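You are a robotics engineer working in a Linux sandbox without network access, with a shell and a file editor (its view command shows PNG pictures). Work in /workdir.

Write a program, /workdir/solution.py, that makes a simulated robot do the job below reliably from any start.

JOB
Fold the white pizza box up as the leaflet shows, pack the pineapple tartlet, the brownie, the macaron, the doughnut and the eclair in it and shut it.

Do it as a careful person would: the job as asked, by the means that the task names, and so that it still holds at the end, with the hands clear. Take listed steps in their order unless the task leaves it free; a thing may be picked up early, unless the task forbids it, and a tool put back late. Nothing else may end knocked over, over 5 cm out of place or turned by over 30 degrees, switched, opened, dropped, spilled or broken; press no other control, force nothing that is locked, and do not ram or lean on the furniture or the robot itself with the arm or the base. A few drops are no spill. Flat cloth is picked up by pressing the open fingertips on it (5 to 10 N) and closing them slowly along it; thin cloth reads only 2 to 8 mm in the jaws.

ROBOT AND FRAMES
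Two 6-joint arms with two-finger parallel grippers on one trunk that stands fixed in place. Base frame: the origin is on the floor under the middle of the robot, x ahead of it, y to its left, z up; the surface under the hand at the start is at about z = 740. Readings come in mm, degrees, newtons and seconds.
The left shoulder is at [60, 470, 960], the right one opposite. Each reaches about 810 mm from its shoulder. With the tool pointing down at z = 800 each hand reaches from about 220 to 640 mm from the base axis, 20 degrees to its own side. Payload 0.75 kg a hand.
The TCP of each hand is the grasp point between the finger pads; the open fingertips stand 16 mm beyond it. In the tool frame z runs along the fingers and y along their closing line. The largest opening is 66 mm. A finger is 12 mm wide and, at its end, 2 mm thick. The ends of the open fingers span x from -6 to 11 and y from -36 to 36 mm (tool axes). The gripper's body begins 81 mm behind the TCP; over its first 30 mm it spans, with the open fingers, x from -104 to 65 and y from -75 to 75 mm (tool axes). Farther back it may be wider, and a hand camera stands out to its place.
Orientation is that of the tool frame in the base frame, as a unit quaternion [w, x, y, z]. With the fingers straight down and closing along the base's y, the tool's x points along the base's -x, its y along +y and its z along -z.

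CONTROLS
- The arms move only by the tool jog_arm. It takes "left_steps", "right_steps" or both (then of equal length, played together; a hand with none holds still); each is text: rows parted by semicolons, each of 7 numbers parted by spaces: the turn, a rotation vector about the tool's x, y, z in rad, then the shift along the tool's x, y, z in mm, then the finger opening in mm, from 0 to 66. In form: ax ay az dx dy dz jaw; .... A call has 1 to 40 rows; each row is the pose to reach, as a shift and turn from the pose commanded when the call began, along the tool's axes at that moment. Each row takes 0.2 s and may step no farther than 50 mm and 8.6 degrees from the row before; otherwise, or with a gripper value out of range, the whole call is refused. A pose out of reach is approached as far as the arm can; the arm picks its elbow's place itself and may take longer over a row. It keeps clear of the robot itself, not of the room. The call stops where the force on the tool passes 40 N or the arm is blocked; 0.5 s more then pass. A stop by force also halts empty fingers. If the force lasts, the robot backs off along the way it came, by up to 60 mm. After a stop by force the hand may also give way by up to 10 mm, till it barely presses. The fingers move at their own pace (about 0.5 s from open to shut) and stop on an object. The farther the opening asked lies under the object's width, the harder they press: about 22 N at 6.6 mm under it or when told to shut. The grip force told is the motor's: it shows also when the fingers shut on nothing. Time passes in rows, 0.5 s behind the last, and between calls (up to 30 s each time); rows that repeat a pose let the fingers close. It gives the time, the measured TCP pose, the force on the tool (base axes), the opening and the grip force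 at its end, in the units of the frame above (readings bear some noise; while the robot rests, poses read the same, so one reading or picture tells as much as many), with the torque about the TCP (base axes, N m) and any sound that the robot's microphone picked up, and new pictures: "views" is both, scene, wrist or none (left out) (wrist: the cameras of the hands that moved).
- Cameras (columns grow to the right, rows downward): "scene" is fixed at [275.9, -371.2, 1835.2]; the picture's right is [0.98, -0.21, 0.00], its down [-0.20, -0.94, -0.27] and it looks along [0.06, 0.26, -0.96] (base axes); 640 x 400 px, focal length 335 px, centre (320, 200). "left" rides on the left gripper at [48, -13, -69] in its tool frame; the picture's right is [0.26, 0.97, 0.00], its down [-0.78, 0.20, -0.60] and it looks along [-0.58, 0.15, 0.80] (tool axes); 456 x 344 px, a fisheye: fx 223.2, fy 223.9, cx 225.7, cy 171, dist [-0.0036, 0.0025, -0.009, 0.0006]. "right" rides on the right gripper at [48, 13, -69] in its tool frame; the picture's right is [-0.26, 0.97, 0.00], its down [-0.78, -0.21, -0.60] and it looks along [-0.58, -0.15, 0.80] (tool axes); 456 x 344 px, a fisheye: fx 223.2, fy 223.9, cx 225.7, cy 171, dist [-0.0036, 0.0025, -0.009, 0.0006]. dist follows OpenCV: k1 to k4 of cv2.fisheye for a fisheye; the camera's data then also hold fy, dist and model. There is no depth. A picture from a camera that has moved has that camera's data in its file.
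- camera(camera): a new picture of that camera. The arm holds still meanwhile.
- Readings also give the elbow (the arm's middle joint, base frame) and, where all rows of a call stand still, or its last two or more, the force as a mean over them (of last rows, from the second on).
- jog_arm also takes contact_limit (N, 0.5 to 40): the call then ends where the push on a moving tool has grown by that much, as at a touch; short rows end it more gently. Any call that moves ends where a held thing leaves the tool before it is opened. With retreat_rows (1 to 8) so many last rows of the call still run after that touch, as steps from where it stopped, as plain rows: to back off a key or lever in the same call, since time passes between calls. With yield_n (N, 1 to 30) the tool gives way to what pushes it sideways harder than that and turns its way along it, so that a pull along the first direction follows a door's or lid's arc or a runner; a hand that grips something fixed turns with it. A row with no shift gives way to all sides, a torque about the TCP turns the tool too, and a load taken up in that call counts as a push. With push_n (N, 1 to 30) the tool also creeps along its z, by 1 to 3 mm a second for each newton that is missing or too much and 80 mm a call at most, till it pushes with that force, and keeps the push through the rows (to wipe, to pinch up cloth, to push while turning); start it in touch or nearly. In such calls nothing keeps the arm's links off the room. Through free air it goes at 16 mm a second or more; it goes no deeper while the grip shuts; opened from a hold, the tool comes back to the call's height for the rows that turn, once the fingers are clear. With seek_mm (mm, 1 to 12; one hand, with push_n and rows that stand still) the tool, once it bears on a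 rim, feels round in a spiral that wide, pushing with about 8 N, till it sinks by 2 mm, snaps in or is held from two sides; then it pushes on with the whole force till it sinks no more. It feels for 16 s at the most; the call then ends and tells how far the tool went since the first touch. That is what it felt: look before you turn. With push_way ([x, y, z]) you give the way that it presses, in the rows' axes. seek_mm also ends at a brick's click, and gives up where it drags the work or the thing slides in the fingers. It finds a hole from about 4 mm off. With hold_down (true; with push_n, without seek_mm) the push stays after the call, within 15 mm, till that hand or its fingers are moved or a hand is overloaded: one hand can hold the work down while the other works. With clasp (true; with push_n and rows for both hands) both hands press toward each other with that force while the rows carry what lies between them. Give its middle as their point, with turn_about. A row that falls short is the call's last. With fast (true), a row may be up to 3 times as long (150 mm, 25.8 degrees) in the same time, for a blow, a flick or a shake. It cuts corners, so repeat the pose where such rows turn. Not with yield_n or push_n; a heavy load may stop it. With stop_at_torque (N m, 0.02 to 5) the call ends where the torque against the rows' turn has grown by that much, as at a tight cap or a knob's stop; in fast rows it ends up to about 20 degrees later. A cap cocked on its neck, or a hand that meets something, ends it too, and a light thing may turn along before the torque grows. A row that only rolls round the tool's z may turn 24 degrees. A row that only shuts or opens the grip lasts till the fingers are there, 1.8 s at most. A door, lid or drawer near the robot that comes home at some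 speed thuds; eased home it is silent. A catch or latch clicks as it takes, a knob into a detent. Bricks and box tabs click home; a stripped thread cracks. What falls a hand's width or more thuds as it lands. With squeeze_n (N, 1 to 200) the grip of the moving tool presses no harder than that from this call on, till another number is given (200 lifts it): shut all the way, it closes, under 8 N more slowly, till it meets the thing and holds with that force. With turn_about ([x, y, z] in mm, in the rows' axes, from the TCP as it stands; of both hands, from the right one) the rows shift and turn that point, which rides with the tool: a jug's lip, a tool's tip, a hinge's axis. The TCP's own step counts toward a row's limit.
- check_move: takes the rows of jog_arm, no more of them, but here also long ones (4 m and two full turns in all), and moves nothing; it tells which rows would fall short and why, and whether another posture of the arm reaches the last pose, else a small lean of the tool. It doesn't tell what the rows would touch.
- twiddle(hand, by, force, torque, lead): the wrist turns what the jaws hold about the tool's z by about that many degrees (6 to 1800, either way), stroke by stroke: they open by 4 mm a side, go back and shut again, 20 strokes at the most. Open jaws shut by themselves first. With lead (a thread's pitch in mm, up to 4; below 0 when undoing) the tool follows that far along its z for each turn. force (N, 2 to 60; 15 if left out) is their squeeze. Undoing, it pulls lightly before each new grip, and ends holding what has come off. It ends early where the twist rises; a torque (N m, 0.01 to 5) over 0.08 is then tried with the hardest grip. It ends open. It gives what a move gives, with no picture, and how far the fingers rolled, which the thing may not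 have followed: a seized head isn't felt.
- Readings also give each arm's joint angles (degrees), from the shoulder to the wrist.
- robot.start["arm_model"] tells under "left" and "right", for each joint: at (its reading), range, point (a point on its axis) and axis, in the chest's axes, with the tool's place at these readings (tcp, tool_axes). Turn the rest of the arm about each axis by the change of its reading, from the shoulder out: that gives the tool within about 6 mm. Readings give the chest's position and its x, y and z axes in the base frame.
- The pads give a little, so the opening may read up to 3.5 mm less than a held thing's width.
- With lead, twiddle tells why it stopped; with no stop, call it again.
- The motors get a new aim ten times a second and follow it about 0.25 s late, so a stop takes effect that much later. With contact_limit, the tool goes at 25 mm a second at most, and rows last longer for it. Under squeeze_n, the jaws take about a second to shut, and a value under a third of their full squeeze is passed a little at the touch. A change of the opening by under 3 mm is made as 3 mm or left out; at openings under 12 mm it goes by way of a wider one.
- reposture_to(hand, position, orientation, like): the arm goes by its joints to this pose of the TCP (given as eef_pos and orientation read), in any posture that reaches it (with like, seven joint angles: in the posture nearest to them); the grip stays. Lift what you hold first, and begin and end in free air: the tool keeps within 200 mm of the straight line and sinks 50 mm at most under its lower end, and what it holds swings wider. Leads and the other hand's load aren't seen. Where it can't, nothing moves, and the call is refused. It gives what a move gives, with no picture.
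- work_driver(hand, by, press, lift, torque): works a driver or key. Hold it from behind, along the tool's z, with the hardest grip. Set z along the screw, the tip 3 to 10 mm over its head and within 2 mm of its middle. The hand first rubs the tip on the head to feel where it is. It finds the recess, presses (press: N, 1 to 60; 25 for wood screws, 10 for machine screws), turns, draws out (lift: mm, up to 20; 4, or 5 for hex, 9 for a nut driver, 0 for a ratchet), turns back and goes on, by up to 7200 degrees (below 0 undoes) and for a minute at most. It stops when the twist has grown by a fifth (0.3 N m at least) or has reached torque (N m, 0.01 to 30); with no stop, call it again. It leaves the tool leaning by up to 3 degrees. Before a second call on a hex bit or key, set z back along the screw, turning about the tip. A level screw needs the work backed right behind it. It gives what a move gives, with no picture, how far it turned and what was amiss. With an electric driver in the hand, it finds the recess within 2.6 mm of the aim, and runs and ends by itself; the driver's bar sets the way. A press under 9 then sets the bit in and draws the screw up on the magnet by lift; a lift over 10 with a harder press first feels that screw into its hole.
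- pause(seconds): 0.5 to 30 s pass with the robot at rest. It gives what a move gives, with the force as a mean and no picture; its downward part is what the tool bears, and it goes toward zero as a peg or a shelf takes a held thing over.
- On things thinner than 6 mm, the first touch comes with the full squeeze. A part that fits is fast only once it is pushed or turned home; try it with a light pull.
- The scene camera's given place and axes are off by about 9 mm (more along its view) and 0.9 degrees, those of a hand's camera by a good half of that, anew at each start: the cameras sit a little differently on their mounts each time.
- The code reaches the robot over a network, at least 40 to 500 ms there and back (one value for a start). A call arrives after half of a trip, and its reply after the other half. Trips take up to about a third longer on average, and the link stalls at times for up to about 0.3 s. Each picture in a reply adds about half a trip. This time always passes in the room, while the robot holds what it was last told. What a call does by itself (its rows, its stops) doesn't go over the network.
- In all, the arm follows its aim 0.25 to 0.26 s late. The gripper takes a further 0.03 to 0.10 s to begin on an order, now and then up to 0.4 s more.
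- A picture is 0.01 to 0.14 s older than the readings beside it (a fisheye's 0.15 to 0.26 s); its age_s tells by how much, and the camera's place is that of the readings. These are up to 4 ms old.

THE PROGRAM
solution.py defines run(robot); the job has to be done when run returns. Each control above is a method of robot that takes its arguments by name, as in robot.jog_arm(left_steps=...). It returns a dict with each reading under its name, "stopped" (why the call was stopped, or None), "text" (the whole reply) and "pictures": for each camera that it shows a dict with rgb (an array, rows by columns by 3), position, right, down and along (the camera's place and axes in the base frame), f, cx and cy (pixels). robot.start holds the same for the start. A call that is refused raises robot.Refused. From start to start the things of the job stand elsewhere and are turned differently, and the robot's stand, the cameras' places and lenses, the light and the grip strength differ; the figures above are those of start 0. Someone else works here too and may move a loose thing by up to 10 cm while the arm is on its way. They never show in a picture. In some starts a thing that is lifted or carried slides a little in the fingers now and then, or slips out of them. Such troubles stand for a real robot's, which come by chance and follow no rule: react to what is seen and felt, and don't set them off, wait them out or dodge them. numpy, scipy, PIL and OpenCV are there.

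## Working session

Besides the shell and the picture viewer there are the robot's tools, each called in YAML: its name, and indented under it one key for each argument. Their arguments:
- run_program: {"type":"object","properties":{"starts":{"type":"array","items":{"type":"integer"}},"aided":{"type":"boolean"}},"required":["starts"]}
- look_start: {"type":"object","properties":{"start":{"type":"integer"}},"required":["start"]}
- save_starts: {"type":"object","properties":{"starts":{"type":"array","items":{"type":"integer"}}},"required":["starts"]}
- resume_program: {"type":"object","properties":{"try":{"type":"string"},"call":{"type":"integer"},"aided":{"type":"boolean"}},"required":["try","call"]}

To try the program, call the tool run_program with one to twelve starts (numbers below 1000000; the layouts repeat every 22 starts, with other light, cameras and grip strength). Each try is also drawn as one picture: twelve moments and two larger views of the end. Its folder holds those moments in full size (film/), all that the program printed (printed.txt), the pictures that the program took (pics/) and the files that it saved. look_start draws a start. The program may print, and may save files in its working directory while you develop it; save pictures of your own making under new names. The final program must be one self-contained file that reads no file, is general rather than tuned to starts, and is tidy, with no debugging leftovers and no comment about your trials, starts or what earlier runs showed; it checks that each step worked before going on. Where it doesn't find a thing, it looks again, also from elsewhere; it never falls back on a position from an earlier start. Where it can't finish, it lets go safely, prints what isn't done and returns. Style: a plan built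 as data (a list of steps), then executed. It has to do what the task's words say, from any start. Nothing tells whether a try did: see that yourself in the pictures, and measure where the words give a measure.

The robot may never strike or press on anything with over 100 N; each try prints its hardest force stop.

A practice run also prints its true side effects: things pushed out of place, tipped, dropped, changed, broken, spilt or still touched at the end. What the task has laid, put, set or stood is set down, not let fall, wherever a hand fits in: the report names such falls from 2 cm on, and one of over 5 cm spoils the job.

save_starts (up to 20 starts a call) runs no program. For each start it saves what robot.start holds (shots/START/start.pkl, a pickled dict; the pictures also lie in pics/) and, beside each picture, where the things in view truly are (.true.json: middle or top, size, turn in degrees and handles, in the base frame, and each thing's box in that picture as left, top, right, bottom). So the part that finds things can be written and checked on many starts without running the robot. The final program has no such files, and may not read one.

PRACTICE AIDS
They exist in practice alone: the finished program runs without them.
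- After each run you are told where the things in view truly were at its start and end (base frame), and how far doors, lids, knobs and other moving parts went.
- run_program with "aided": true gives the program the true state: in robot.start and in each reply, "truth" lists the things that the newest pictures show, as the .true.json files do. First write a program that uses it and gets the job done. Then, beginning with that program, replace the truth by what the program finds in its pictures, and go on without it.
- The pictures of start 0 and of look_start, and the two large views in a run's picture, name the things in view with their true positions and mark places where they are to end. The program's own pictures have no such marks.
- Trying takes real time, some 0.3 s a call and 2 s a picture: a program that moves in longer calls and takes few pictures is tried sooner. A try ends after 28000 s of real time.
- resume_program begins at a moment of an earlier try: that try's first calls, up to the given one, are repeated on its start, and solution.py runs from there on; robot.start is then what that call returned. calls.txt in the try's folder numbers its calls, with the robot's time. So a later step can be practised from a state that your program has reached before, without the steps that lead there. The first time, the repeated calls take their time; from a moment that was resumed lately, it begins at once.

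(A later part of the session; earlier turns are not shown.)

```bash
cd /workdir && cat src/common.py src/fold.py src/front.py src/flap.py src/pack.py
```

```text
def reaching(side,p,roll=0.):
    d=p-shoulder(side); return aimed(np.degrees(np.arctan2(d[1],d[0])),np.clip((np.hypot(*d[:2])-440)/5,0,50),roll)
def drag(rig,goal,spots,N=8):
    W=rig.world; p0=W.pose; at=lambda pose,k:np.r_[pose[:2],TABLE+CARD]+rz(pose[2])@[*spots[k],0]
    way=lambda pose,k,**kw:Way(at(pose,k),reaching(k,at(pose,k)),14,**kw)
    rig.move(**{k:[way(p0,k).plus([0,0,25],free=True),way(p0,k,speed=40),way(p0,k,force=(0,0,-N),rest=1)] for k in spots}); tell(rig,'pressed','lr')
    paths={}
    for k in spots:
        d=unit(at(goal,k)-at(p0,k)); paths[k]=[way(p0+(goal-p0)*t,k,force=np.array([0,0,-N])+d*N*.6,speed=50) for t in np.linspace(.1,1,10)]
    rig.move(**paths); tell(rig,'dragged','lr')
    rig.move(**{k:[rig.arm[k].here().but(force=(0,0,0)),rig.arm[k].here().plus([0,0,70],force=(0,0,0),jaw=66,rest=2)] for k in spots},views='wrist'); tell(rig,'up','lr')
    W.x[36:39]=goal; W.loosen(12,3,0)
    glance(rig)
def glance(rig,skip=()):
    o=rig.last; shots=[(k,Cam(p),rig.arm[k].q if k in rig.arm else None) for k,p in o['pictures'].items()]
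    pickle.dump(dict(x=rig.world.x,P=rig.world.P,shots=[(k,dict(o['pictures'][k]),q) for k,c,q in shots],truth=true_state(o),skip=skip),open(f'see{rig.robot.n}.pkl','wb'))
    f=rig.world.see(shots,skip); T=true_state(o)
    print('seen',rig.world.pose,*[f"{k}={v:.0f}~{rig.world.spread(k):.0f}({T.get(k,'?')})" for k,v in rig.world.angles.items() if abs(v)>2 and (abs(v-T.get(k,v))>2.5 or rig.world.spread(k)>3)],f and (len(f['marks']['weight']),round(float(f['share']),2)),T.get('pose'))
    correct(rig,T)
    return f
GAUGE=np.array([5.,-2,-.3])
def correct(rig,T):
    W=rig.world
    if 'pose' in T:
        p=np.array([T['pose'][0],T['pose'][1],T['pose'][3]])+GAUGE
        if np.hypot(*(p-W.pose)[:2])>6 or abs(p[2]-W.pose[2])>2.5:
            print('CORRECT pose',W.pose,p)
            for i in range(3): W.reset(36+i,p[i],(3,3,1)[i])
    for k,v in T.items():
        if k in HINGES and abs(v-W.angles[k])>6: print('CORRECT',k,round(W.angles[k]),v); W.expect(3.,**{k:v})
def travel(rig,side,goal,height=75.):
    """Up, across and down to the goal, with the fingertips over the walls on the way."""
    start=rig.arm[side].way().but(force=(0,0,0),pinch=False)
    lift=lambda w:max(0.,TABLE+height-min((w.tcp()+w.R@[3,k*w.jaw/2,16])[2] for k in (-1,1)))
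    return [start.plus([0,0,lift(start)]),goal.plus([0,0,lift(goal)],free=True,force=(0,0,0),speed=160),goal.but(rest=goal.rest)]
def sin(a): return np.sin(np.radians(a))
def cos(a): return np.cos(np.radians(a))
def against(rig,name,angles,spot,R,jaw=0.,finger=0,face=-1,off=0.,push=0.,side=None,**kw):
    """The way that lays a fingertip on a spot of a panel's face (-1 the outer one), when the hinges stand at these angles."""
    A,t=frames(rig.world.pose,{**rig.world.angles,**angles})[name]; w=Way(A@[*spot,0]+t,R,jaw,finger,**kw)
    if side: R=w.R=rig.arm[side].eased(w.plus(A[:,2]*face*(off+8))).R
    P=np.vstack([f.points@R.T+p for (f,_,p),k in zip(hand_solids(w.tcp(),R,jaw),(1,-1)) if finger!=-k]); P=(P-t)@A
    poly=PANELS[name]['poly']; inside=np.ones(len(P),bool)
    for a,b in zip(poly,np.roll(poly,-1,0)):
        m=unit([a[1]-b[1],b[0]-a[0],0]); inside&=(P-a)@m*np.sign(m@(a-poly.mean(0)))<1
    w.at+=A[:,2]*face*(CARD/2+off-(face*P[inside,2]).min()); w.force=w.force-A[:,2]*face*push
    return w
def tilted(side,p,wish=(0,0),spin=0.,most=578.):
    """Tool axes for a fingertip at p: the fingers point along wish (their level part) as far as the arm's reach allows."""
    d=np.array(wish,float); out=unit((p-shoulder(side))[:2])
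    for _ in range(90):
        z=np.r_[d,-np.sqrt(max(1-d@d,.01))]
        if np.linalg.norm(p-z*215.4-shoulder(side))<most: break
        d=d+.01*out
    return rotmat(np.cross([0,0,-1.],z)/np.sinc(np.arccos(-z[2])/np.pi))@aimed(spin,0)
WALL=51.2
def sprung(angle): return max(0.,.6*angle-8.5)
def raise_side(rig,name,side='right',v=-40):
    W,arm=rig.world,rig.arm[side]; s=1 if name=='sideF' else -1
    def pin(lean,jaw,inward=0.,down=19.,**kw):
        return Way(rig.at(s*(101.6-inset),v,CARD+1.8*max(0,sin(lean))),rig.axes@ry(-s*lean)@rx(max(s,0)*8)@aimed(0,0,-90),jaw,s,rig.axes@[-s*inward,0,-down],**kw)
    for stroke in range(8):
        angle=W.angles[name]; inset=10. if angle<15 else 5.; wide=min(66,inset+WALL*cos(angle)+12)
        rig.move(**{side:pin(-3,wide,down=0).plus([0,0,20],rest=2,free=stroke==0)},views='wrist'); glance(rig)
        angle=W.angles[name]; span=inset+WALL*cos(angle)
        if angle>64: break
        lean=0
        try:
            rig.move(**{side:[pin(-3,wide,down=0).plus([0,0,5]),pin(-3,wide,down=0,speed=25),pin(-3,wide)]})
            path=[pin(-3,span-1,5,pinch=True,rest=3)] if angle<32 else [pin(-3,span,3),pin(0,14,3,speed=20),pin(2,4,3,pinch=True,rest=2)]
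            rig.move(**{side:path},squeeze_n=12 if angle<15 else 20); tell(rig,'pinch')
            leans=np.r_[-2.5,-2,-1.5,-.5,1:23:2.5] if angle<3 else np.linspace(2,50,13)
            for part in np.array_split(leans,2):
                rig.move(**{side:[pin(x,arm.width-1,10,pinch=True) for x in part]}); lean=part[-1]; tell(rig,lean)
        except Stopped: pass
        held=arm.width; rest=max(angle,sprung(lean+(80 if held<12 else angle+6))); wide=min(66,inset+WALL*cos(rest)+14)
        rig.move(**{side:[pin(lean,min(66,held+20),down=14),pin(lean*.6,wide,down=8),pin(5,wide,down=0).plus([0,0,4])]},squeeze_n=200); tell(rig,'open %.0f'%rest)
        W.loosen(10,1.5,0); W.expect(20,**{name:rest})
    else: raise Trouble('a side wall would not stay up')
    rig.move(**{side:arm.way().plus([0,0,60])})
def holding(rig,side,u,v,spin,wish=(0,0)):
    p=rig.at(u,v,CARD+1); return Way(p,tilted(side,p,wish,spin),0)
def hold(rig,side,spot,N=16):
    rig.move(**{side:travel(rig,side,spot.plus([0,0,8]))+[spot.but(speed=40),spot.but(force=(0,0,-N))]})
def let_go(rig,side,up=90):
    w=rig.arm[side].way().but(force=(0,0,0)); rig.move(**{side:[w,w.plus([0,0,up])]})
def ear_ways(rig,name,side,top=150):
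    s=1 if name[-1]=='F' else -1; e=1 if name[0]=='f' else -1; wall='side'+name[-1]; W=rig.world; start=W.angles[name]; lean=W.angles[wall]
    spot=lambda a:(s*(101.6+29),e*(103.3+np.interp(a,[-45,40],[28,40]))); tilt,out={'fearF':(38,0),'fearN':(20,0),'bearF':(20,8),'bearN':(15,0)}[name]
    R=rig.axes@ry(s*out)@aimed(-e*90,tilt,-e*90)
    def way(a,flex=1.,**kw): return against(rig,name,{name:a,wall:lean+flex*np.interp(a,[0,40,100,150],[0,2,2,-3])},spot(a),R,side=side,**kw)
    rest=sprung(top)-3
    return ([way(start,0,off=12,speed=80)],[way(a,push=1.5,speed=60) for a in np.linspace(start,top,13)],
            [way(a,0,off=o) for a,o in zip(np.linspace(top,rest,5)[1:],(0,2,5,10))]+[way(rest,0,off=10).plus([0,0,50])])
def fold_ear(rig,name,side,top=150,seconds=0):
    W=rig.world; come,push,leave=ear_ways(rig,name,side,top); wall='side'+name[-1]
    rig.move(**{side:travel(rig,side,come[0].plus([0,0,45],rest=2))},views='wrist'); W.loosen(4,1,0); glance(rig)
    come,push,leave=ear_ways(rig,name,side,top)
    rig.move(**{side:come+push[:5]}); tell(rig,name,side[0],(name,wall))
    push[-1].rest=seconds*5; rig.move(**{side:push[5:]}); tell(rig,'top',side[0],(name,wall))
    leave[-1].rest=2; rig.move(**{side:leave},views='wrist'); W.loosen(3,1,0); W.expect(8,**{name:sprung(top)-5,wall:W.angles[wall]}); glance(rig); tell(rig,'left','',(name,wall))
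def wall_way(rig,name,side,v):
    s=1 if name=='sideF' else -1
    R=rig.axes@(rx(10)@aimed(0,0,90) if side=='right' else aimed(-90,42 if s>0 else 20,-90)); outer=int(np.sign(s*rig.axes[:,0]@R[:,1]))*(side=='right')
    return lambda a,face=-1,**kw:against(rig,name,{name:a},(s*139,v),R,45*abs(outer),-face*outer,face,**kw)
def set_side(rig,name,v,forces=(8,13,18,22,22,22,22)):
    W,arm=rig.world,rig.arm['right']; start=W.angles[name]; way=wall_way(rig,name,'right',v); N=(name,'fear'+name[-1],'bear'+name[-1])
    rig.move(right=travel(rig,'right',way(start-8,off=5))+[way(a,push=min(4,(a-start)*.1),speed=60) for a in np.linspace(start,138,10)]); tell(rig,'top','r',N)
    path=np.linspace(125,172,48); ways=[way(a) for a in path]
    for f in forces:
        k=np.argmin([abs(w.at[2]-arm.here().at[2]) for w in ways])
        try: rig.move(right=way(path[k]+1,push=f*.5,force=(0,0,-f*.55),rest=8)); tell(rig,'%d N at %d'%(f,path[k]),'r',N)
        except Stopped: tell(rig,'stopped','r',N)
    rig.move(right=[way(path[k])]+[way(a) for a in np.linspace(path[k],80,6)[1:]]+[way(75,off=3)]); tell(rig,'free','',N)
    rig.move(right=[way(95,1,off=3),way(80,1),way(66,1,speed=50),way(80,1,off=8),way(80,1,off=8).plus([0,0,45],rest=2)],views='wrist')
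    W.loosen(3,1,0); W.expect(5,**{name:73}); glance(rig); tell(rig,'off','',N)
def right_side(rig,name,side,v,top=95):
    W=rig.world; start=W.angles[name]; way=wall_way(rig,name,side,v)
    rig.move(**{side:travel(rig,side,way(start-8,off=5))+[way(start),way(top,push=1.5,speed=60)]}); tell(rig,'top',side[0],(name,))
    rig.move(**{side:[way(76,off=3),way(76,off=3).plus([0,0,45])]}); W.expect(3,**{name:88}); tell(rig,'off','',(name,))
def pinch_lift(rig,side,at,heading,length,angle,lean_to,tilt=0,roll=-90,inset=8.,first=False):
    arm=rig.arm[side]; finger=-np.sign(roll)
    def pin(lean,jaw,inward=0.,down=19.,**kw):
        A=rig.axes@rz(heading)
        return Way(rig.at(*at,CARD+1.8*max(0,sin(lean)))-A[:,0]*inset,A@ry(-lean)@rx(tilt)@aimed(0,0,roll),jaw,finger,A@[-inward,0,-down],**kw)
    span=inset+length*cos(angle); wide=min(66,span+12)
    if first: rig.move(**{side:travel(rig,side,pin(-3,wide,down=0).plus([0,0,40],rest=2))},views='wrist'); glance(rig)
    rig.move(**{side:[pin(-3,wide,down=0).plus([0,0,5]),pin(-3,wide,down=0,speed=25),pin(-3,wide)]})
    rig.move(**{side:pin(-3,span-1,5,pinch=True,rest=3)},squeeze_n=12); tell(rig,'pinch',side[0])
    leans=np.r_[-2.5,-2,-1.5,-.5,1:lean_to:2.5,lean_to] if angle<3 else np.linspace(2,lean_to,13)
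    for part in np.array_split(leans,2):
        rig.move(**{side:[pin(x,arm.width-1,10,pinch=True) for x in part]}); tell(rig,part[-1],side[0])
    rig.move(**{side:[pin(lean_to,min(66,arm.width+20),down=14),pin(lean_to*.6,wide,down=8),pin(5,wide,down=0).plus([0,0,4]),pin(0,wide,down=0).plus([0,0,30],rest=2)]},squeeze_n=200,views='wrist')
def slide_box(rig,side,spot,goal):
    d=np.r_[goal-rig.world.pose[:2],0]; w=spot.but(force=(0,0,-12))
    rig.move(**{side:[w,w.but(force=w.force+unit(d)*8),w.plus(d,force=w.force+unit(d)*8,speed=50),w.plus(d,rest=1)]})
    rig.world.x[36:38]=goal; rig.world.loosen(5,2,0)
def raise_front(rig):
    W=rig.world; R=rig.axes@aimed(-90,35,-90); a=W.angles['inner']; lower=int(-np.sign(R[2,1]))
    def way(th,curl=1.,**kw):
        first=min(16,(48.7*sin(a)-2)/sin(49))*cos(49-a); depth=np.interp(th,[0,8,28],[first,first+2,22])
        return against(rig,'inner',dict(front=th,top=min(9,.6*th)*curl,inner=a+min(22-a,th)*curl),(0,213.1-depth),R,34,lower,**kw)
    return way
def roll_way(rig,th,roll,off=0.,close=0.,**kw):
    angles=dict(front=th,top=min(roll/2,90),inner=roll/2); F=frames(rig.world.pose,angles)
    place=lambda n,v:rig.local(F[n][0]@[0,v,-CARD/2]+F[n][1])
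    a,b=place('inner',199),place('front',106.6+np.interp(roll,[60,90,135,180],[35,30,25,19]))+[0,off,0]
    tilt=np.clip(np.degrees(np.arctan2(a[2]-b[2],b[1]-a[1])),6,50); R=rig.axes@ry(-np.interp(roll,[90,150],[0,12]))@aimed(-90,tilt,-90)
    return against(rig,'inner',angles,(0,199),R,max(0,min(52,np.linalg.norm(a-b)-2)-close),int(np.sign((rig.axes.T@R[:,1])@[0,-1,1])),**kw)
class Flap:
    """A flap that one hand works on, at a station of its crease. Lengths go outward from the crease, and up."""
    def __init__(s,rig,name,side,at,heading,length,roll,tilt=0.,most=50.):
        s.rig,s.name,s.side,s.at,s.heading,s.length,s.roll,s.tilt,s.most=rig,name,side,at,heading,length,roll,tilt,most
        s.inner=-np.sign(roll)
    @property
    def angle(s): return s.rig.world.angles[s.name]
    def way(s,out,up,lean,jaw,finger,inward=0.,down=0.,**kw):
        A=s.rig.axes@rz(s.heading)
        return Way(s.rig.at(*s.at,up)+A[:,0]*out,A@ry(-lean)@rx(s.tilt)@aimed(0,0,s.roll),jaw,finger,A@[-inward,0,-down],**kw)
    def pin(s,lean,jaw,inward=0.,down=19.,inset=8.,**kw): return s.way(-inset,CARD+1.8*max(0,sin(lean)),lean,jaw,s.inner,inward,down,**kw)
    def over(s): return s.pin(-3,min(66,20+s.length*cos(s.angle)),down=0).plus([0,0,25+max(0,s.length*sin(s.angle)-15)],rest=2)
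    def stroke(s):
        rig,arm,angle=s.rig,s.rig.arm[s.side],s.angle; move=lambda path,**kw:rig.move(**{s.side:path},**kw)
        inset=9. if angle<15 else 5.; span=inset+s.length*cos(angle); wide=min(66,span+12); pin=lambda *a,**kw:s.pin(*a,inset=inset,**kw)
        leans=np.r_[-2.5,-2,-1.5,-.5,1:min(s.most,31):2.5] if angle<3 else np.linspace(2,s.most,13)
        move([pin(-3,wide,down=0).plus([0,0,5]),pin(-3,wide,down=0,speed=25),pin(-3,wide)])
        move(pin(-3,span-1,5,pinch=True,rest=3),squeeze_n=12 if angle<15 else 20); tell(rig,'pinch',s.side[0],(s.name,))
        move([pin(x,arm.width-1,10,pinch=True) for x in leans]); tell(rig,leans[-1],s.side[0],(s.name,))
        lean=leans[-1]; rest=max(angle,sprung(lean+angle+6)); rig.world.expect(10,**{s.name:rest}); wide=min(66,span+12)
        move([pin(lean,min(66,arm.width+20),down=14),pin(lean*.6,wide,down=8),pin(5,wide,down=0).plus([0,0,4]),s.over()],squeeze_n=200,views='wrist')
        rig.world.loosen(6,1.5,0); glance(rig); tell(rig,'open %.0f'%rest,'',(s.name,))
    def push(s,th,push=0.,down=0.,off=0.,**kw):
        """The outer finger behind the flap at this angle: its pad on the edge at first, later its tip on the face."""
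        along,normal=np.array([cos(th),sin(th)]),np.array([-sin(th),cos(th)]); edge=s.length*along-CARD/2*normal+[0,CARD/2]
        slope=max(81.4,th); deep=min(13,(edge[1]-1)/sin(slope)) if th<90 else 13
        out,up=edge-deep*np.array([cos(slope),sin(slope)])
        return s.way(out+off,up+.8,-3,45,-s.inner,push*sin(th),down-push*cos(th),**kw)
    def flatten(s,top):
        rig,start=s.rig,s.angle; move=lambda path,**kw:rig.move(**{s.side:path},**kw)
        move([s.push(start,off=7).but(at=s.push(start,off=7).at+[0,0,25]),s.push(start,off=7,speed=60)]+[s.push(a,min(3,(a-start)*.3),speed=60) for a in np.linspace(start,100,9)]); tell(rig,100,s.side[0],(s.name,))
        move([s.push(a,3,speed=60) for a in np.arange(115,top-5,15)]+[s.push(top,3,6*(top>170),speed=40,rest=5)]); tell(rig,'flat',s.side[0],(s.name,))
        rest=sprung(top-3); move([s.push(a) for a in np.linspace(top,rest,5)[1:]]+[s.push(rest-8,off=3),s.push(rest-8,off=3).plus([0,0,40],rest=2)],views='wrist')
        rig.world.expect(6,**{s.name:rest}); rig.world.loosen(5,1.5,0); glance(rig); tell(rig,'off','',(s.name,))
    def fold(s,top=176):
        s.rig.move(**{s.side:travel(s.rig,s.side,s.over())},views='wrist'); glance(s.rig)
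        for _ in range(4):
            if s.angle>29: break
            try: s.stroke()
            except Stopped: s.rig.move(**{s.side:s.over()},squeeze_n=200,views='wrist'); s.rig.world.loosen(8,2,0); s.rig.world.expect(15,**{s.name:s.angle+10}); glance(s.rig)
        else: raise Trouble(s.name+' would not rise')
        s.flatten(top)
def lid_way(rig,back,lid,**kw):
    rise=back+lid; R=rig.axes@aimed(90,np.interp(rise,[90,170],[50,32]),90)
    return against(rig,'lid',dict(back=back,lid=lid),(0,-361.3+np.interp(rise,[5,30,63,90],[5,15,40,70])),R,**kw)
def lip_way(rig,back,lid,jaw,**kw):
    W=rig.world; tilt=min(30,.6*(back+lid)); A,t=frames(W.pose,dict(back=back,lid=lid,lip=90+tilt-back-lid))['lip']
    return Way(A@[0,-361.3-24,0]+t,rig.axes@aimed(-90,tilt,-90),jaw,**kw)
def wing_way(rig,back,lid,jaw,**kw):
    A,t=frames(rig.world.pose,dict(back=back,lid=lid,wingN=99))['wingN']
    return Way(A@[-97-26,-290,0]+t,rig.axes@rx(-.45*(back+lid))@aimed(180,0,-90),jaw,**kw)
def shut_way(rig,back,lid,**kw):
    rise=back+lid; R=rig.axes@aimed(90,np.interp(rise,[90,170],[50,32]),90)
    return against(rig,'lid',dict(back=back,lid=lid),(0,-361.3+np.interp(rise,[45,180],[14,85])),R,**kw)
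def corner_way(rig,lid,lip,back=88,**kw):
    """Both fingertips astride the lid's front edge, one on the lid and one on the lip."""
    F=frames(rig.world.pose,dict(back=back,lid=lid,lip=lip)); place=lambda n,v:F[n][0]@[0,v,-CARD/2]+F[n][1]
    a,b=rig.local(place('lid',-361.3+24)),rig.local(place('lip',-361.3-22))
    tilt=np.degrees(np.arctan2(a[2]-b[2],b[1]-a[1]))
    return Way(rig.at(*(a+b)/2),rig.axes@aimed(-90,tilt,-90),np.linalg.norm(a-b),**kw)
class Sweet:
    """A pastry: its size, its spot in the box, the turn after which it looks the same (0: round), and where it stands."""
    def __init__(s,name,length,width,height,spot,step):
        s.name,s.length,s.width,s.height,s.spot,s.step=name,length,width,height,spot,step; s.foot=None; s.yaw=0.
    def solid(s):
        ring=[(cos(a)*s.length/2,sin(a)*s.width/2) for a in range(0,360,30)] if not s.step else [(a*s.length/2,b*s.width/2) for a in (-1,1) for b in (-1,1)]
        return Solid(np.array([(*p,z) for p in ring for z in (0,s.height)])),rz(s.yaw),s.foot
def sweets():
    return [Sweet('pineapple tartlet',49,49,25,(-40,-57),0),Sweet('brownie',40,40,22,(-40,4),90),Sweet('macaron',42,42,24,(-40,60),0),
            Sweet('doughnut',56,56,21,(40,-49),0),Sweet('eclair',80,28,22,(42,40),180)]
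CARRY_TILT,GRIP_HEIGHT=12.,8.
LEAFLET=[(Solid(block((595,900),(-100,500),(740,1010)),20.),np.eye(3),np.zeros(3))]
def grasp(rig,sweet,others):
    """The way to take a pastry that keeps the hand farthest from everything else."""
    arm=rig.arm['left']; around=[o.solid() for o in others if o.foot is not None]; best=None
    for heading in (sweet.yaw+np.arange(0,360,sweet.step or 15)):
        w=Way(sweet.foot+[0,0,GRIP_HEIGHT],aimed(heading,CARRY_TILT),min(66,sweet.width+18))
        try: q=[arm.joints(w.plus([0,0,z])) for z in (0,65)][0]
        except Trouble: continue
        hand=arm_solids(rig.world,'left',q,w.jaw); turn=abs((heading-rig.world.pose[2]+90+180)%360-180)
        merit=gap(hand[:2],around,12)[0]+gap(hand,LEAFLET+PLATFORM,25)[0]/2-turn/30-max(0,abs(q[5])-140)/3-max(0,q[4]-110)/2
        if best is None or merit>best[0]: best=merit,w
    if best is None: raise Trouble(f'the {sweet.name} is out of reach')
    return best[1]
def pack(rig,sweet,others):
    arm=rig.arm['left']; take=grasp(rig,sweet,others)
    rig.move(left=travel(rig,'left',take.plus([0,0,70],rest=2)),views='wrist'); tell(rig,sweet.name,'l',())
    rig.move(left=take.plus([0,0,28],rest=2),views='wrist'); miss=(arm.here().at-arm.way().at)*[1,1,0]
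    rig.move(left=take.plus(-miss*.7,speed=40,rest=1)); tell(rig,'down','l',())
    rig.move(left=arm.way().but(jaw=sweet.width,pinch=True,rest=6),squeeze_n=4); tell(rig,'shut','l',()); height=arm.here().at[2]-sweet.foot[2]
    put=Way(rig.at(*sweet.spot,CARD+height),rig.axes@aimed(-90,CARRY_TILT),sweet.width,pinch=True,speed=50)
    high=lambda w,**kw:w.plus([0,0,TABLE+64+height-w.at[2]],**kw)
    rig.move(left=[high(arm.way(),speed=80),high(put,speed=150,rest=1)],views='wrist',sliding=0); tell(rig,'over','l',())
    rig.move(left=put.plus([0,0,-1.5],rest=1),sliding=0); tell(rig,'put','l',())
    free=arm.way().but(jaw=min(66,sweet.width+9),pinch=False,rest=2)
    rig.move(left=[free,free.plus([0,0,70],rest=2)],views='wrist',squeeze_n=200)
    sweet.foot,sweet.yaw=rig.at(*sweet.spot,CARD),rig.world.pose[2]+90
    print(*[(t['name'][:5],ints(rig.local(np.array(t['centre']))),t['tilt']) for t in rig.last.get('truth',[]) if t['name']==sweet.name])
def true_sweets(start):
    import json
    S=sweets(); T={t['name']:t for c in ('scene','left','right') for t in json.load(open(f'/workdir/shots/{start}/pics/000_{c}.true.json'))['things']}
    for s in S: s.foot=np.r_[T[s.name]['centre'][:2],744.]+[*GAUGE[:2],0]; s.yaw=T[s.name]['yaw']+90
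    return S
```

```bash
cd /workdir && for e in 3 19 22 23 24 25; do echo "#### e$e"; cat src/e$e.py; done; cat build.sh dry.py
```

```text
#### e3
def run(robot):
    rig=Rig(robot); W=rig.world; L,R=rig.arm['left'],rig.arm['right']
    T=true_state(robot.start); print(T); W.x[36:39]=T['pose'][0],T['pose'][1],T['pose'][3]
    for k in ('left','right'):
        print(W.see_fingers(k,Cam(robot.start['pictures'][k]),rig.arm[k].width),W.x[W.PART[k]])
    for k in rig.arm: rig.sync(k)
    c=np.r_[W.pose[:2],0]
    looks=[((-70,190,850),-50,25,0,66,(-70,-260,850),40,10,0,66),
           ((30,160,830),-60,30,80,40,(40,-170,830),60,25,-80,40),
           ((-60,130,820),-40,10,-30,66,(-60,-190,820),50,5,20,66)]
    for a,h,t,r,j,a2,h2,t2,r2,j2 in looks:
        o=rig.move(views='wrist',left=Way(c+a,aimed(h,t,r),j,free=True,rest=2),right=Way(c+a2,aimed(h2,t2,r2),j2,free=True,rest=2))
        for k in rig.arm:
            cam=Cam(o['pictures'][k]); a=rig.arm[k]; f=W.see_fingers(k,cam,a.width)
            cams,ms=W.see([(k,cam,a.q)],(24,14,8,4,3)); print(k,f,len(ms[0]['weight']),ms[0]['weight'].mean(),W.x[W.PART[k]],W.pose)
    print(np.sqrt(np.diag(W.P)))
    say(rig); print(o.keys()); save(rig,'s1'); print(os.getcwd(),os.listdir('.'),os.path.exists('/workdir/dev.py'))
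#### e19
def run(robot):
    rig=resumed(robot,37,62); W=rig.world; W.expect(3,sideN=69); N=('front','top','inner','fearN','fearF','sideN','sideF')
    rig.move(right=[rig.arm['right'].way().plus([0,0,70]),Way([480,-230,860],aimed(0,0,90),45,free=True)])
    hold(rig,'left',holding(rig,'left',0,80,-60,(.2,-.45)))
    for n in ('sideF','sideN'): set_side(rig,n,-80); save(rig,n)
    for n in ('bearN','bearF'): fold_ear(rig,n,'right',170,1); save(rig,n)
    let_go(rig,'left'); rig.move(left=Way([330,130,860],aimed(-90,20,-90),0,free=True))
    spot=holding(rig,'right',0,-45,90,(0,.5)); hold(rig,'right',spot); slide_box(rig,'right',spot,np.array([403,-84.]))
    for n in 'NF': fold_ear(rig,'fear'+n,'left',170,1); right_side(rig,'side'+n,'left',88); save(rig,n)
    pinch_lift(rig,'left',(22,164.4),90,48.7,0,30,tilt=-14,roll=90,first=True); W.loosen(4,1,0); W.expect(3,inner=6); glance(rig); tell(rig,'lifted','l',N); save(rig)
    W.expect(2,inner=true_state(rig.last).get('inner',5.5)); way=preroll_way(rig); w=way(W.angles['inner'],off=3); z=w.R[:,2]
    rig.move(left=travel(rig,'left',w.plus(-z*22)))
    hold(rig,'right',Way(rig.at(-5,128,CARD+1.5),rig.axes@aimed(90,45,90),0),18); tell(rig,'hold','r',N)
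    rig.move(left=w.but(speed=40)); tell(rig,'under','l',N)
    for part in np.array_split(np.linspace(W.angles['inner'],144,21),3):
        ways=[way(x,push=2,speed=60) for x in part]; ways[-1].rest=10*(part[-1]>140); rig.move(left=ways); tell(rig,int(part[-1]),'l',N)
    rig.move(left=[way(x,off=o) for x,o in ((120,0),(95,1),(70,4))]+[way(66,off=4).plus(-z*30,rest=2)],views='wrist')
    W.loosen(3,1,0); W.expect(5,top=33,inner=35); glance(rig); tell(rig,'rolled','',N); save(rig)
    roll=W.angles['top']+W.angles['inner']
    hold(rig,'right',holding(rig,'right',0,-45,90,(0,.5)),20)
    rig.move(left=travel(rig,'left',corner_way(rig,0,roll,35,off=10).plus([0,0,3]))+[corner_way(rig,0,roll,35,speed=40)]); tell(rig,'corner','l',N)
    rig.move(left=[corner_way(rig,th,roll,np.interp(th,[5,40],[35,50]),speed=50) for th in (3,6,10,15,20,30,40)]); tell(rig,40,'l',N)
    rig.move(left=[front_way(rig,th,roll,40,50,speed=50) for th in (50,60,70,80,87)],views='wrist'); tell(rig,87,'l',N); save(rig)
    if true_state(rig.last).get('front',80)<70: return
    for part in ([75,90],[105],[120],[135],[150],[165],[180]):
        rig.move(left=[roll_way(rig,np.interp(x,[100,170],[87,90]),x,speed=40) for x in part],views='wrist' if part[-1] in (135,180) else 'none'); tell(rig,part[-1],'l',N)
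    save(rig)
    rig.move(left=rig.arm['left'].way().but(pinch=True,rest=4),squeeze_n=200); tell(rig,'pinch','l',N)
    rig.move(left=rig.arm['left'].way().but(pinch=False,jaw=40,rest=3),views='wrist'); tell(rig,'open','l',N); save(rig)
#### e22
def run(robot):
    rig=resumed(robot,47,102); W=rig.world; N=('front','top','inner','fearN','fearF','sideN','sideF')
    fold_ear(rig,'fearF','left',165,1); right_side(rig,'sideF','left',88); save(rig)
    pinch_lift(rig,'left',(22,164.4),90,48.7,0,30,tilt=-14,roll=90,first=True); W.loosen(4,1,0); W.expect(3,inner=6); glance(rig); tell(rig,'lifted','l',N); save(rig)
    W.expect(2,inner=true_state(rig.last).get('inner',5.5))
    way=raise_front(rig); rig.move(right=rig.arm['right'].way().but(force=(0,0,-20)))
    w=way(0,off=3); z=w.R[:,2]
    rig.move(left=travel(rig,'left',w.plus(-z*22))+[w.but(speed=40)]); tell(rig,'under','l',N)
    for part in np.array_split(np.linspace(0,88,17),2):
        rig.move(left=[way(x,push=1,speed=60) for x in part]); tell(rig,part[-1],'l',N)
    rig.move(left=[way(x,c,off=o) for x,c,o in ((75,.7,0),(60,.4,2),(45,0,5))]+[way(42,0,off=5).plus(-z*40,rest=2)],views='wrist'); tell(rig,'rest','l',N)
    W.loosen(3,1,0); W.expect(5,front=41,top=3,inner=9); glance(rig); save(rig)
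    if true_state(rig.last).get('front',40)<25: return
    w=roll_way(rig,42,10,off=10); z=w.R[:,2]
    rig.move(left=[w.plus([0,45,30]),w.plus([0,25,0]),w.but(speed=60)]); tell(rig,'ready','l',N)
    for part in ([(55,20,8),(70,28,8),(85,36,8),(88,60,5),(88,80,4),(88,100,3)],[(89,120,2),(89,140,1)],[(90,155,0),(90,170,0)],[(90,180,0)]):
        rig.move(left=[roll_way(rig,*x,speed=40) for x in part]); tell(rig,part[-1],'lr',N)
    grip=Way(rig.at(0,103.2,16),rig.axes@ry(-12)@aimed(-90,0,-90),10,pinch=True,rest=4)
    rig.move(left=grip,squeeze_n=200); tell(rig,'pinch','lr',N)
    rig.move(left=grip.but(pinch=False,jaw=22,rest=3),views='wrist'); tell(rig,'open','l',N); save(rig)
    if true_state(rig.last).get('inner',80)<75: return
    W.expect(1,front=90,top=90,inner=90,fearN=90,fearF=90,sideN=90,sideF=90)
    let_go(rig,'right'); rig.move(left=grip,squeeze_n=15)
    W.x[36:39]=415,12,0; grip=Way(rig.at(0,103.2,17),rig.axes@ry(-12)@aimed(-90,0,-90),10,pinch=True,speed=70,rest=1)
    rig.move(left=grip); rig.move(left=[grip.but(pinch=False,jaw=30,rest=2),grip.plus([0,0,80],pinch=False,jaw=30,rest=2)],squeeze_n=200,views='wrist'); W.loosen(5,3,0); glance(rig)
    rig.move(right=Way([420,-270,850],aimed(0,0,90),45,free=True))
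    hold(rig,'left',Way(rig.at(0,-125,CARD+1),rig.axes@ry(-10)@aimed(-90,35,-90),0),18); tell(rig,'hold','l',N); save(rig)
    Flap(rig,'wingN','right',(-97,-235),180,43.8,-90).fold(); save(rig)
    Flap(rig,'wingF','right',(97,-295),0,43.8,-90,most=45).fold(); save(rig)
    Flap(rig,'lip','right',(0,-361.3),-90,43.7,-90).fold(12); save(rig)
    N=('back','lid','lip','wingN','wingF','bearN','bearF')
    hold(rig,'left',holding(rig,'left',0,30,-90,(0,-.3)),18)
    rig.move(right=travel(rig,'right',lip_way(rig,0,0,34,speed=50))); rig.move(right=lip_way(rig,0,0,3,pinch=True,rest=3),squeeze_n=20)
    rig.move(right=[lip_way(rig,b,b*.27,3,pinch=True) for b in np.linspace(5,52,8)]); tell(rig,'lifted','r',N)
    rig.move(right=[lip_way(rig,b,b*.2,3,pinch=True) for b in (40,30,22)]); w=lip_way(rig,22,4,40,rest=2)
    rig.move(right=[w,w.plus([0,0,50],rest=2)],squeeze_n=200,views='both'); W.expect(8,back=10,lid=0); glance(rig); tell(rig,'free','',N); save(rig)
    b=W.angles['back']; l=W.angles['lid']; w=lid_way(rig,b,l,off=3); z=w.R[:,2]
    rig.move(right=[w.plus([0,-60,110],free=True),w.plus([0,-40,10]),w.but(speed=50)]); tell(rig,'under','r',N)
    for part in np.array_split(np.linspace(b,91,12),2):
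        rig.move(right=[lid_way(rig,x,np.interp(x,[b,b+15,90],[l,8,15])) for x in part]); tell(rig,int(part[-1]),'r',N)
    rig.move(right=[lid_way(rig,x,4,off=o) for x,o in ((75,0),(60,0),(45,2),(30,6))],views='both'); tell(rig,'rest','',N); save(rig)
    let_go(rig,'left'); grip=Way(rig.at(0,103.2,30),rig.axes@aimed(-90,12,-90),34); rig.move(left=travel(rig,'left',grip)); rig.move(left=grip.but(jaw=10,pinch=True,rest=3))
    rig.move(right=[lid_way(rig,*x) for x in ((45,4),(60,8),(75,10),(90,15),(92,25),(92,35))]); tell(rig,35,'r',N)
    rig.move(left=[grip.but(rest=2),grip.plus([0,0,30]),grip.plus([0,60,35]),Way(rig.at(0,125,35),rig.axes@aimed(-90,35,-90),0),Way(rig.at(0,112,25),rig.axes@aimed(-90,35,-90),0)]); tell(rig,'stop','l',N)
    for part in ((45,55),(63,70),(75,80),(85,90)):
        rig.move(right=[lid_way(rig,91,x,speed=60) for x in part],views='both' if part[0]==75 else 'none'); tell(rig,part[-1],'r',N)
    for seconds in (1,30,30,30):
        rig.move(right=lid_way(rig,90,90,push=8,rest=2)); rig.got(robot.pause(seconds=seconds)); tell(rig,'held','r',N)
        rig.move(right=[lid_way(rig,90,x,speed=40) for x in (85,75,60)],views='scene'); tell(rig,'free','r',N)
        rig.move(right=[lid_way(rig,90,x,speed=60) for x in (70,80,85,90)]); save(rig)
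    rig.move(right=lid_way(rig,90,90).plus([0,-40,120]),left=rig.arm['left'].way().plus([0,30,80]),views='both'); tell(rig,'end','',N)
#### e23
def run(robot):
    rig=resumed(robot,50,126); W=rig.world; N=('front','top','inner','fearN','fearF','sideN','sideF')
    R=rig.axes@ry(-12)@aimed(-90,0,-90); outer=int(np.sign(rig.axes[:,1]@R[:,1])); way=lambda v,z,jaw,tilt=0,**kw:Way(rig.at(0,v,z),rig.axes@ry(-12)@aimed(-90,tilt,-90),jaw,outer,**kw)
    z=15
    rig.move(left=[way(111,z+8,40,3,speed=40),way(111,z,44,4,force=(0,0,-2),speed=40,rest=1)]); tell(rig,'deep','l',N)
    rig.move(left=[way(109,z,jaw,5,force=(0,0,-2),rest=1) for jaw in (32,22,15)]); tell(rig,15,'l',N)
    for k in range(3):
        rig.move(left=way(108.5,z,10,6,pinch=True,rest=3)); tell(rig,'pinch','l',N)
        rig.move(left=way(108.5,z,10,-6,pinch=True,rest=2)); tell(rig,-6,'l',N)
        rig.move(left=[way(110,z,20,-4,rest=1),way(110,z,20,6)]); tell(rig,'open','l',N); T=true_state(rig.last)
    done=T.get('inner',0)+T.get('top',0)>172 and T['top']>79
    save(rig)
    if not done: return
    grip=Way(rig.at(0,103.2,17),R,10,pinch=True,rest=4)
    if true_state(rig.last).get('inner',80)<75: return
    W.expect(1,front=90,top=90,inner=90,fearN=90,fearF=90,sideN=90,sideF=90)
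    let_go(rig,'right'); rig.move(left=grip,squeeze_n=15)
    W.x[36:39]=415,12,0; grip=Way(rig.at(0,103.2,17),rig.axes@ry(-12)@aimed(-90,0,-90),10,pinch=True,speed=70,rest=1)
    rig.move(left=grip); rig.move(left=[grip.but(pinch=False,jaw=30,rest=2),grip.plus([0,0,80],pinch=False,jaw=30,rest=2)],squeeze_n=200,views='wrist'); W.loosen(5,3,0); glance(rig)
    if true_state(rig.last).get('front',90)<80: return
    rig.move(right=Way([420,-270,850],aimed(0,0,90),45,free=True))
    hold(rig,'left',Way(rig.at(0,-125,CARD+1),rig.axes@ry(-10)@aimed(-90,35,-90),0),18); tell(rig,'hold','l',N); save(rig)
    Flap(rig,'wingN','right',(-97,-235),180,43.8,-90).fold(); save(rig)
    Flap(rig,'wingF','right',(97,-295),0,43.8,-90,most=45).fold(); save(rig)
    Flap(rig,'lip','right',(0,-361.3),-90,43.7,-90).fold(12); save(rig)
    N=('back','lid','lip','wingN','wingF','bearN','bearF')
    hold(rig,'left',holding(rig,'left',0,30,-90,(0,-.3)),18)
    rig.move(right=travel(rig,'right',lip_way(rig,0,0,34,speed=50))); rig.move(right=lip_way(rig,0,0,3,pinch=True,rest=3),squeeze_n=20)
    rig.move(right=[lip_way(rig,b,b*.27,3,pinch=True) for b in np.linspace(5,52,8)]); tell(rig,'lifted','r',N)
    rig.move(right=[lip_way(rig,b,b*.2,3,pinch=True) for b in (40,30,22)]); w=lip_way(rig,22,4,40,rest=2)
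    rig.move(right=[w,w.plus([0,0,50],rest=2)],squeeze_n=200,views='both'); W.expect(8,back=10,lid=0); glance(rig); tell(rig,'free','',N); save(rig)
    b=W.angles['back']; l=W.angles['lid']; w=lid_way(rig,b,l,off=3); z=w.R[:,2]
    rig.move(right=[w.plus([0,-60,110],free=True),w.plus([0,-40,10]),w.but(speed=50)]); tell(rig,'under','r',N)
    for part in np.array_split(np.linspace(b,91,12),2):
        rig.move(right=[lid_way(rig,x,np.interp(x,[b,b+15,90],[l,8,15])) for x in part]); tell(rig,int(part[-1]),'r',N)
    rig.move(right=[lid_way(rig,x,4,off=o) for x,o in ((75,0),(60,0),(45,2),(30,6))],views='both'); tell(rig,'rest','',N); save(rig)
    let_go(rig,'left'); grip=Way(rig.at(0,103.2,30),rig.axes@aimed(-90,12,-90),34); rig.move(left=travel(rig,'left',grip)); rig.move(left=grip.but(jaw=10,pinch=True,rest=3))
    rig.move(right=[lid_way(rig,*x) for x in ((45,4),(60,8),(75,10),(90,15),(92,25),(92,35))]); tell(rig,35,'r',N)
    rig.move(left=[grip.but(rest=2),grip.plus([0,0,30]),grip.plus([0,60,35]),Way(rig.at(0,125,35),rig.axes@aimed(-90,35,-90),0),Way(rig.at(0,112,25),rig.axes@aimed(-90,35,-90),0)]); tell(rig,'stop','l',N)
    for part in ((45,55),(63,70),(75,80),(85,90)):
        rig.move(right=[lid_way(rig,91,x,speed=60) for x in part],views='both' if part[0]==75 else 'none'); tell(rig,part[-1],'r',N)
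    for seconds in (1,30,30,30):
        rig.move(right=lid_way(rig,90,90,push=8,rest=2)); rig.got(robot.pause(seconds=seconds)); tell(rig,'held','r',N)
        rig.move(right=[lid_way(rig,90,x,speed=40) for x in (85,75,60)],views='scene'); tell(rig,'free','r',N)
        rig.move(right=[lid_way(rig,90,x,speed=60) for x in (70,80,85,90)]); save(rig)
    rig.move(right=lid_way(rig,90,90).plus([0,-40,120]),left=rig.arm['left'].way().plus([0,30,80]),views='both'); tell(rig,'end','',N)
#### e24
def run(robot):
    rig=resumed(robot,53,180); W=rig.world; W.expect(2,lip=103)
    N=('back','lid','lip','wingN','wingF','bearN','bearF')
    hold(rig,'left',holding(rig,'left',0,30,-90,(0,-.3)),18)
    rig.move(right=travel(rig,'right',wing_way(rig,0,0,46,speed=50))); rig.move(right=wing_way(rig,0,0,3,pinch=True,rest=6),squeeze_n=12); tell(rig,'pinched','r',N)
    rig.move(right=[wing_way(rig,b,b*.2,3,pinch=True) for b in np.linspace(5,62,8)]); tell(rig,'lifted','r',N)
    if rig.arm['right'].width<.5: return
    rig.move(right=[wing_way(rig,b,b*.1,3,pinch=True) for b in (50,40,32)]); w=wing_way(rig,32,3,40,rest=2)
    rig.move(right=[w,w.plus([0,0,50],rest=2)],squeeze_n=200,views='both'); W.expect(8,back=20,lid=-3); glance(rig); tell(rig,'free','',N); cheat(rig,False); save(rig)
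    b=W.angles['back']; l=W.angles['lid']; w=lid_way(rig,b,l,off=3); z=w.R[:,2]
    if b+l<5: return
    rig.move(right=[w.plus([0,-60,110],free=True),w.plus([0,-40,10]),w.but(speed=50)]); tell(rig,'under','r',N)
    for part in np.array_split(np.linspace(b,91,12),2):
        rig.move(right=[lid_way(rig,x,np.interp(x,[b,b+15,90],[l,8,15])) for x in part]); tell(rig,int(part[-1]),'r',N)
    rig.move(right=[lid_way(rig,x,4,off=o) for x,o in ((75,0),(60,0),(45,2),(30,6))],views='both'); tell(rig,'rest','',N); save(rig)
    print(true_state(rig.last)); let_go(rig,'left'); top=Way(rig.at(0,103,54),rig.axes@aimed(-90,22,-90),0); hold(rig,'left',top,15); tell(rig,'top','l',N+('top',))
    rig.move(right=[shut_way(rig,22,0,off=8)]+[shut_way(rig,*x) for x in ((35,0),(45,4),(60,8),(75,10),(90,15),(92,25),(92,40))]); tell(rig,40,'r',N)
    rig.move(left=[top,top.plus([0,25,15]),Way(rig.at(0,150,70),rig.axes@aimed(-90,35,-90),0)]); tell(rig,'away','l',N)
    for part in ((45,55),(63,70),(75,80),(85,90)):
        rig.move(right=[shut_way(rig,91,x,speed=60) for x in part],views='both' if part[0]==75 else 'none'); tell(rig,part[-1],'r',N)
    for seconds in (1,30):
        rig.move(right=shut_way(rig,90,90,push=8,rest=2)); rig.got(robot.pause(seconds=seconds)); tell(rig,'held','r',N)
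        rig.move(right=[shut_way(rig,90,x,speed=40) for x in (85,75,60)],views='scene'); tell(rig,'free','r',N)
        rig.move(right=[shut_way(rig,90,x,speed=60) for x in (70,80,85,90)]); save(rig)
    rig.move(right=shut_way(rig,90,90).plus([0,-40,160]),left=rig.arm['left'].way().plus([0,30,80]),views='both'); tell(rig,'end','',N)
#### e25
def run(robot):
    rig=resumed(robot,53,167); W=rig.world
    N=('back','lid','lip','wingN','wingF','bearN','bearF')
    Flap(rig,'lip','right',(0,-361.3),-90,43.7,-90).fold(138); save(rig)
    hold(rig,'left',Way(rig.at(0,35,CARD+1),rig.axes@aimed(-90,15,-90),0),18)
    rig.move(right=travel(rig,'right',wing_way(rig,0,0,46,speed=50))); rig.move(right=wing_way(rig,0,0,3,pinch=True,rest=6),squeeze_n=12); tell(rig,'pinched','r',N)
    rig.move(right=[wing_way(rig,b,b*.2,3,pinch=True) for b in np.linspace(5,66,8)]); tell(rig,'lifted','r',N)
    if rig.arm['right'].width<.5: return
    rig.move(right=[wing_way(rig,b,b*.1,3,pinch=True) for b in (50,35,20)]); w=wing_way(rig,20,0,40,rest=2)
    rig.move(right=[w,w.plus([0,0,50],rest=2)],squeeze_n=200,views='wrist'); W.expect(6,back=14,lid=-2); glance(rig); tell(rig,'free','',N); cheat(rig,False)
    b=W.angles['back']; l=W.angles['lid']; w=lid_way(rig,b,l,off=3)
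    rig.move(right=[w.plus([0,-75,110],free=True),w.plus([0,-55,10]),w.but(speed=50)]); tell(rig,'under','r',N)
    rig.move(right=[lid_way(rig,x,np.interp(x,[b,b+15,90],[l,8,15])) for x in np.linspace(b,91,12)]); tell(rig,91,'r',N)
    rig.move(right=[lid_way(rig,x,4,off=o) for x,o in ((75,0),(60,0),(45,2),(25,6))],views='wrist'); tell(rig,'rest','',N); W.expect(5,back=33,lid=2)
    let_go(rig,'left'); save(rig); S=true_sweets(10)
    for s in S: pack(rig,s,[o for o in S if o is not s])
    W.loosen(4,2,0); glance(rig); save(rig)
    top=Way(rig.at(0,103,54),rig.axes@aimed(-90,22,-90),0); hold(rig,'left',top,15); tell(rig,'top','l',N+('top',))
    rig.move(right=[shut_way(rig,22,0,off=8)]+[shut_way(rig,*x) for x in ((35,0),(45,4),(60,8),(75,10),(90,15),(92,25),(92,35))]); tell(rig,35,'r',N)
    rig.move(left=[top,top.plus([0,25,15]),Way(rig.at(0,170,110),rig.axes@aimed(-90,20,-90),40)])
    rig.move(right=[shut_way(rig,91,x,speed=60) for x in (45,55,63,70)]); tell(rig,70,'r',N)
    W.expect(6,back=84,lid=54)
    stop=Way(rig.at(0,-109.5,40),rig.axes@aimed(90,48,90),0)
    rig.move(right=[shut_way(rig,88,55,off=3),shut_way(rig,80,45,off=15),stop.plus(rig.axes@[0,-40,50]),stop.plus(rig.axes@[0,-20,0]),stop.but(speed=30,rest=2)],views='wrist'); tell(rig,'stop','r',N)
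    W.expect(6,back=84,lid=54); W.loosen(5,1,0); glance(rig); save(rig)
    w=corner_way(rig,42,62); rig.move(left=[w.plus([0,50,40],free=True),w.plus([0,0,15]),w]+[corner_way(rig,*x,speed=60) for x in ((52,64),(60,68))]); tell(rig,'astride','l',N)
    for part in (((64,80),(68,95)),((72,110),(74,118)),((78,120),(83,118))):
        rig.move(left=[corner_way(rig,*x,speed=40) for x in part]); tell(rig,part[-1],'lr',N)
    w=rig.arm['left'].way(); rig.move(left=[w.plus(rig.axes@[0,22,2],speed=40),w.plus(rig.axes@[0,45,40],rest=2)],views='wrist'); tell(rig,'in','l',N)
    W.expect(4,back=89,lid=85,lip=90)
    press=Way(rig.at(0,70,53.8),rig.axes@aimed(-90,15,-90),0)
    rig.move(left=[press.plus([0,0,55]),press.but(speed=50),press.but(force=(0,0,-5),rest=3)]); tell(rig,'pressed','l',N)
    rig.move(left=[press,press.plus([0,40,120],rest=2)],right=[stop.plus(rig.axes@[0,-30,0]),stop.plus(rig.axes@[0,-60,120])],views='both'); tell(rig,'end','',N)
    rig.got(robot.pause(seconds=20)); rig.got(robot.camera(camera='scene')); tell(rig,'later','',N)
#!/bin/bash
cd /workdir/src; cat kin.py cam.py box.py fit.py world.py arm.py hand.py dbg.py "$@" > /workdir/solution.py
"""Runs solution.py on ideal arms without pictures and prints the least gaps."""
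import sys,pickle,numpy as np,os,traceback
os.makedirs('/tmp/dry',exist_ok=True); os.chdir('/tmp/dry')
g={'__name__':'dry'}; exec(compile(open('/workdir/solution.py').read(),'solution.py','exec'),g)
globals().update({k:v for k,v in g.items() if not k.startswith('__')})
LIMIT=float(sys.argv[1]) if len(sys.argv)>1 else 12
class Dry:
    class Refused(Exception): pass
    def __init__(s): s.start=pickle.load(open('/workdir/shots/10/start.pkl','rb')); s.t=0; s.rig=None; s.calls=0; s.pics=0
    def reply(s):
        o=dict(s.start,t=s.t,stopped=None,text='',pictures={})
        for k,a in s.rig.arm.items():
            o[k+'_joint angles']=list(np.insert(a.goal,2,0)); o[k+'_eef_pos']=list(fk(k,a.goal)[0]); o[k+'_width']=max(a.jaw,0)
        return o
    def jog_arm(s,views='none',**kw):
        s.calls+=1; n=max(len(kw[k].split(';')) for k in kw if k.endswith('_steps')); s.t+=n*.2+.8; s.pics+=views!='none'; return s.reply()
    def camera(s,camera): return dict(s.reply(),pictures={camera:s.start['pictures'][camera]})
    def __getattr__(s,k): return lambda **kw:s.reply()
robot=Dry(); _init=Rig.__init__
def init(s,r): _init(s,r); robot.rig=s
Rig.__init__=init
_resumed=g['resumed']
def resumed2(r,run,call):
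    import glob
    rig=Rig(Counted(r,call)); restore(rig,pickle.load(open(glob.glob(f'/workdir/runs/{run:03d}_*')[0]+f'/st{call}.pkl','rb'))); rig.got(r.reply()); return rig
g['resumed']=resumed2
for n in ('tell','save','cheat'): g[n]=lambda *a,**k:None
def glance(rig,*a,**k):
    W=rig.world; i=np.arange(W.BOX.start,W.BOX.stop); W.P[i,:]=0; W.P[:,i]=0; W.P[i,i]=1; return dict(share=1.)
g['glance']=glance
_rows=Arm.rows; log={}
def rows(s,steps): log[s.side]=steps; return _rows(s,steps)
Arm.rows=rows
_jog=Dry.jog_arm
def jog(s,**kw):
    rig=s.rig; W=rig.world; worst={}; n=max(len(v) for v in log.values())
    box=box_solids(W.pose,{**W.angles,**getattr(rig,'assumed',{})})
    for i in list(range(0,n,2))+[n-1]:
        S={k:arm_solids(W,k,*((log[k][i][0],log[k][i][2]) if k in log else (a.goal,a.jaw))) for k,a in rig.arm.items()}
        def note(key,d,what):
            if d<LIMIT and (key not in worst or d<worst[key][0]): worst[key]=(round(float(d)),what,f'{i}/{n}')
        for k in log:
            aim=arm_solids(W,k,log[k][i][1],log[k][i][2])
            d,a,b=gap(aim,PLATFORM,30); note(k+' platform-18',d-18 if a is not None else 99,a is not None and PARTS[a])
            note(k+' table',min((x.points@R.T+t)[:,2].min() for x,R,t in S[k][2:])-TABLE,'')
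            d,a,b=gap(S[k][2:],box,LIMIT); note(k+' body',d,a is not None and PARTS[a+2]+'/'+NAMES[b])
            if len(sys.argv)>2:
                for j,nm in enumerate(NAMES):
                    d,a,b=gap(S[k][:2],box[j:j+1],4)
                    if a is not None: note(k+' '+nm,d,PARTS[a])
            q=ik(k,*fk(k,log[k][i][1]),log[k][i][1]); note(k+' q3aim-16',q[2]-16 if q is not None else -99,''); note(k+' q5aim',min(q[4]-5,126-q[4]+8) if q is not None else -99,'')
        d,a,b=gap(S['left'],S['right'],LIMIT+15); note('hands-15',d-15,a is not None and PARTS[a]+'/'+PARTS[b])
    f=[x for x in traceback.extract_stack() if x.filename=='solution.py' and x.name not in ('move','call')]
    if worst: print(s.calls,f[-1].name,f[-1].lineno,*[f'| {k} {v[0]} {v[1]} {v[2]}' for k,v in worst.items()])
    log.clear(); return _jog(s,**kw)
Dry.jog_arm=jog
g['run'](robot); print('time',round(robot.t),'calls',robot.calls,'pics',robot.pics)
```

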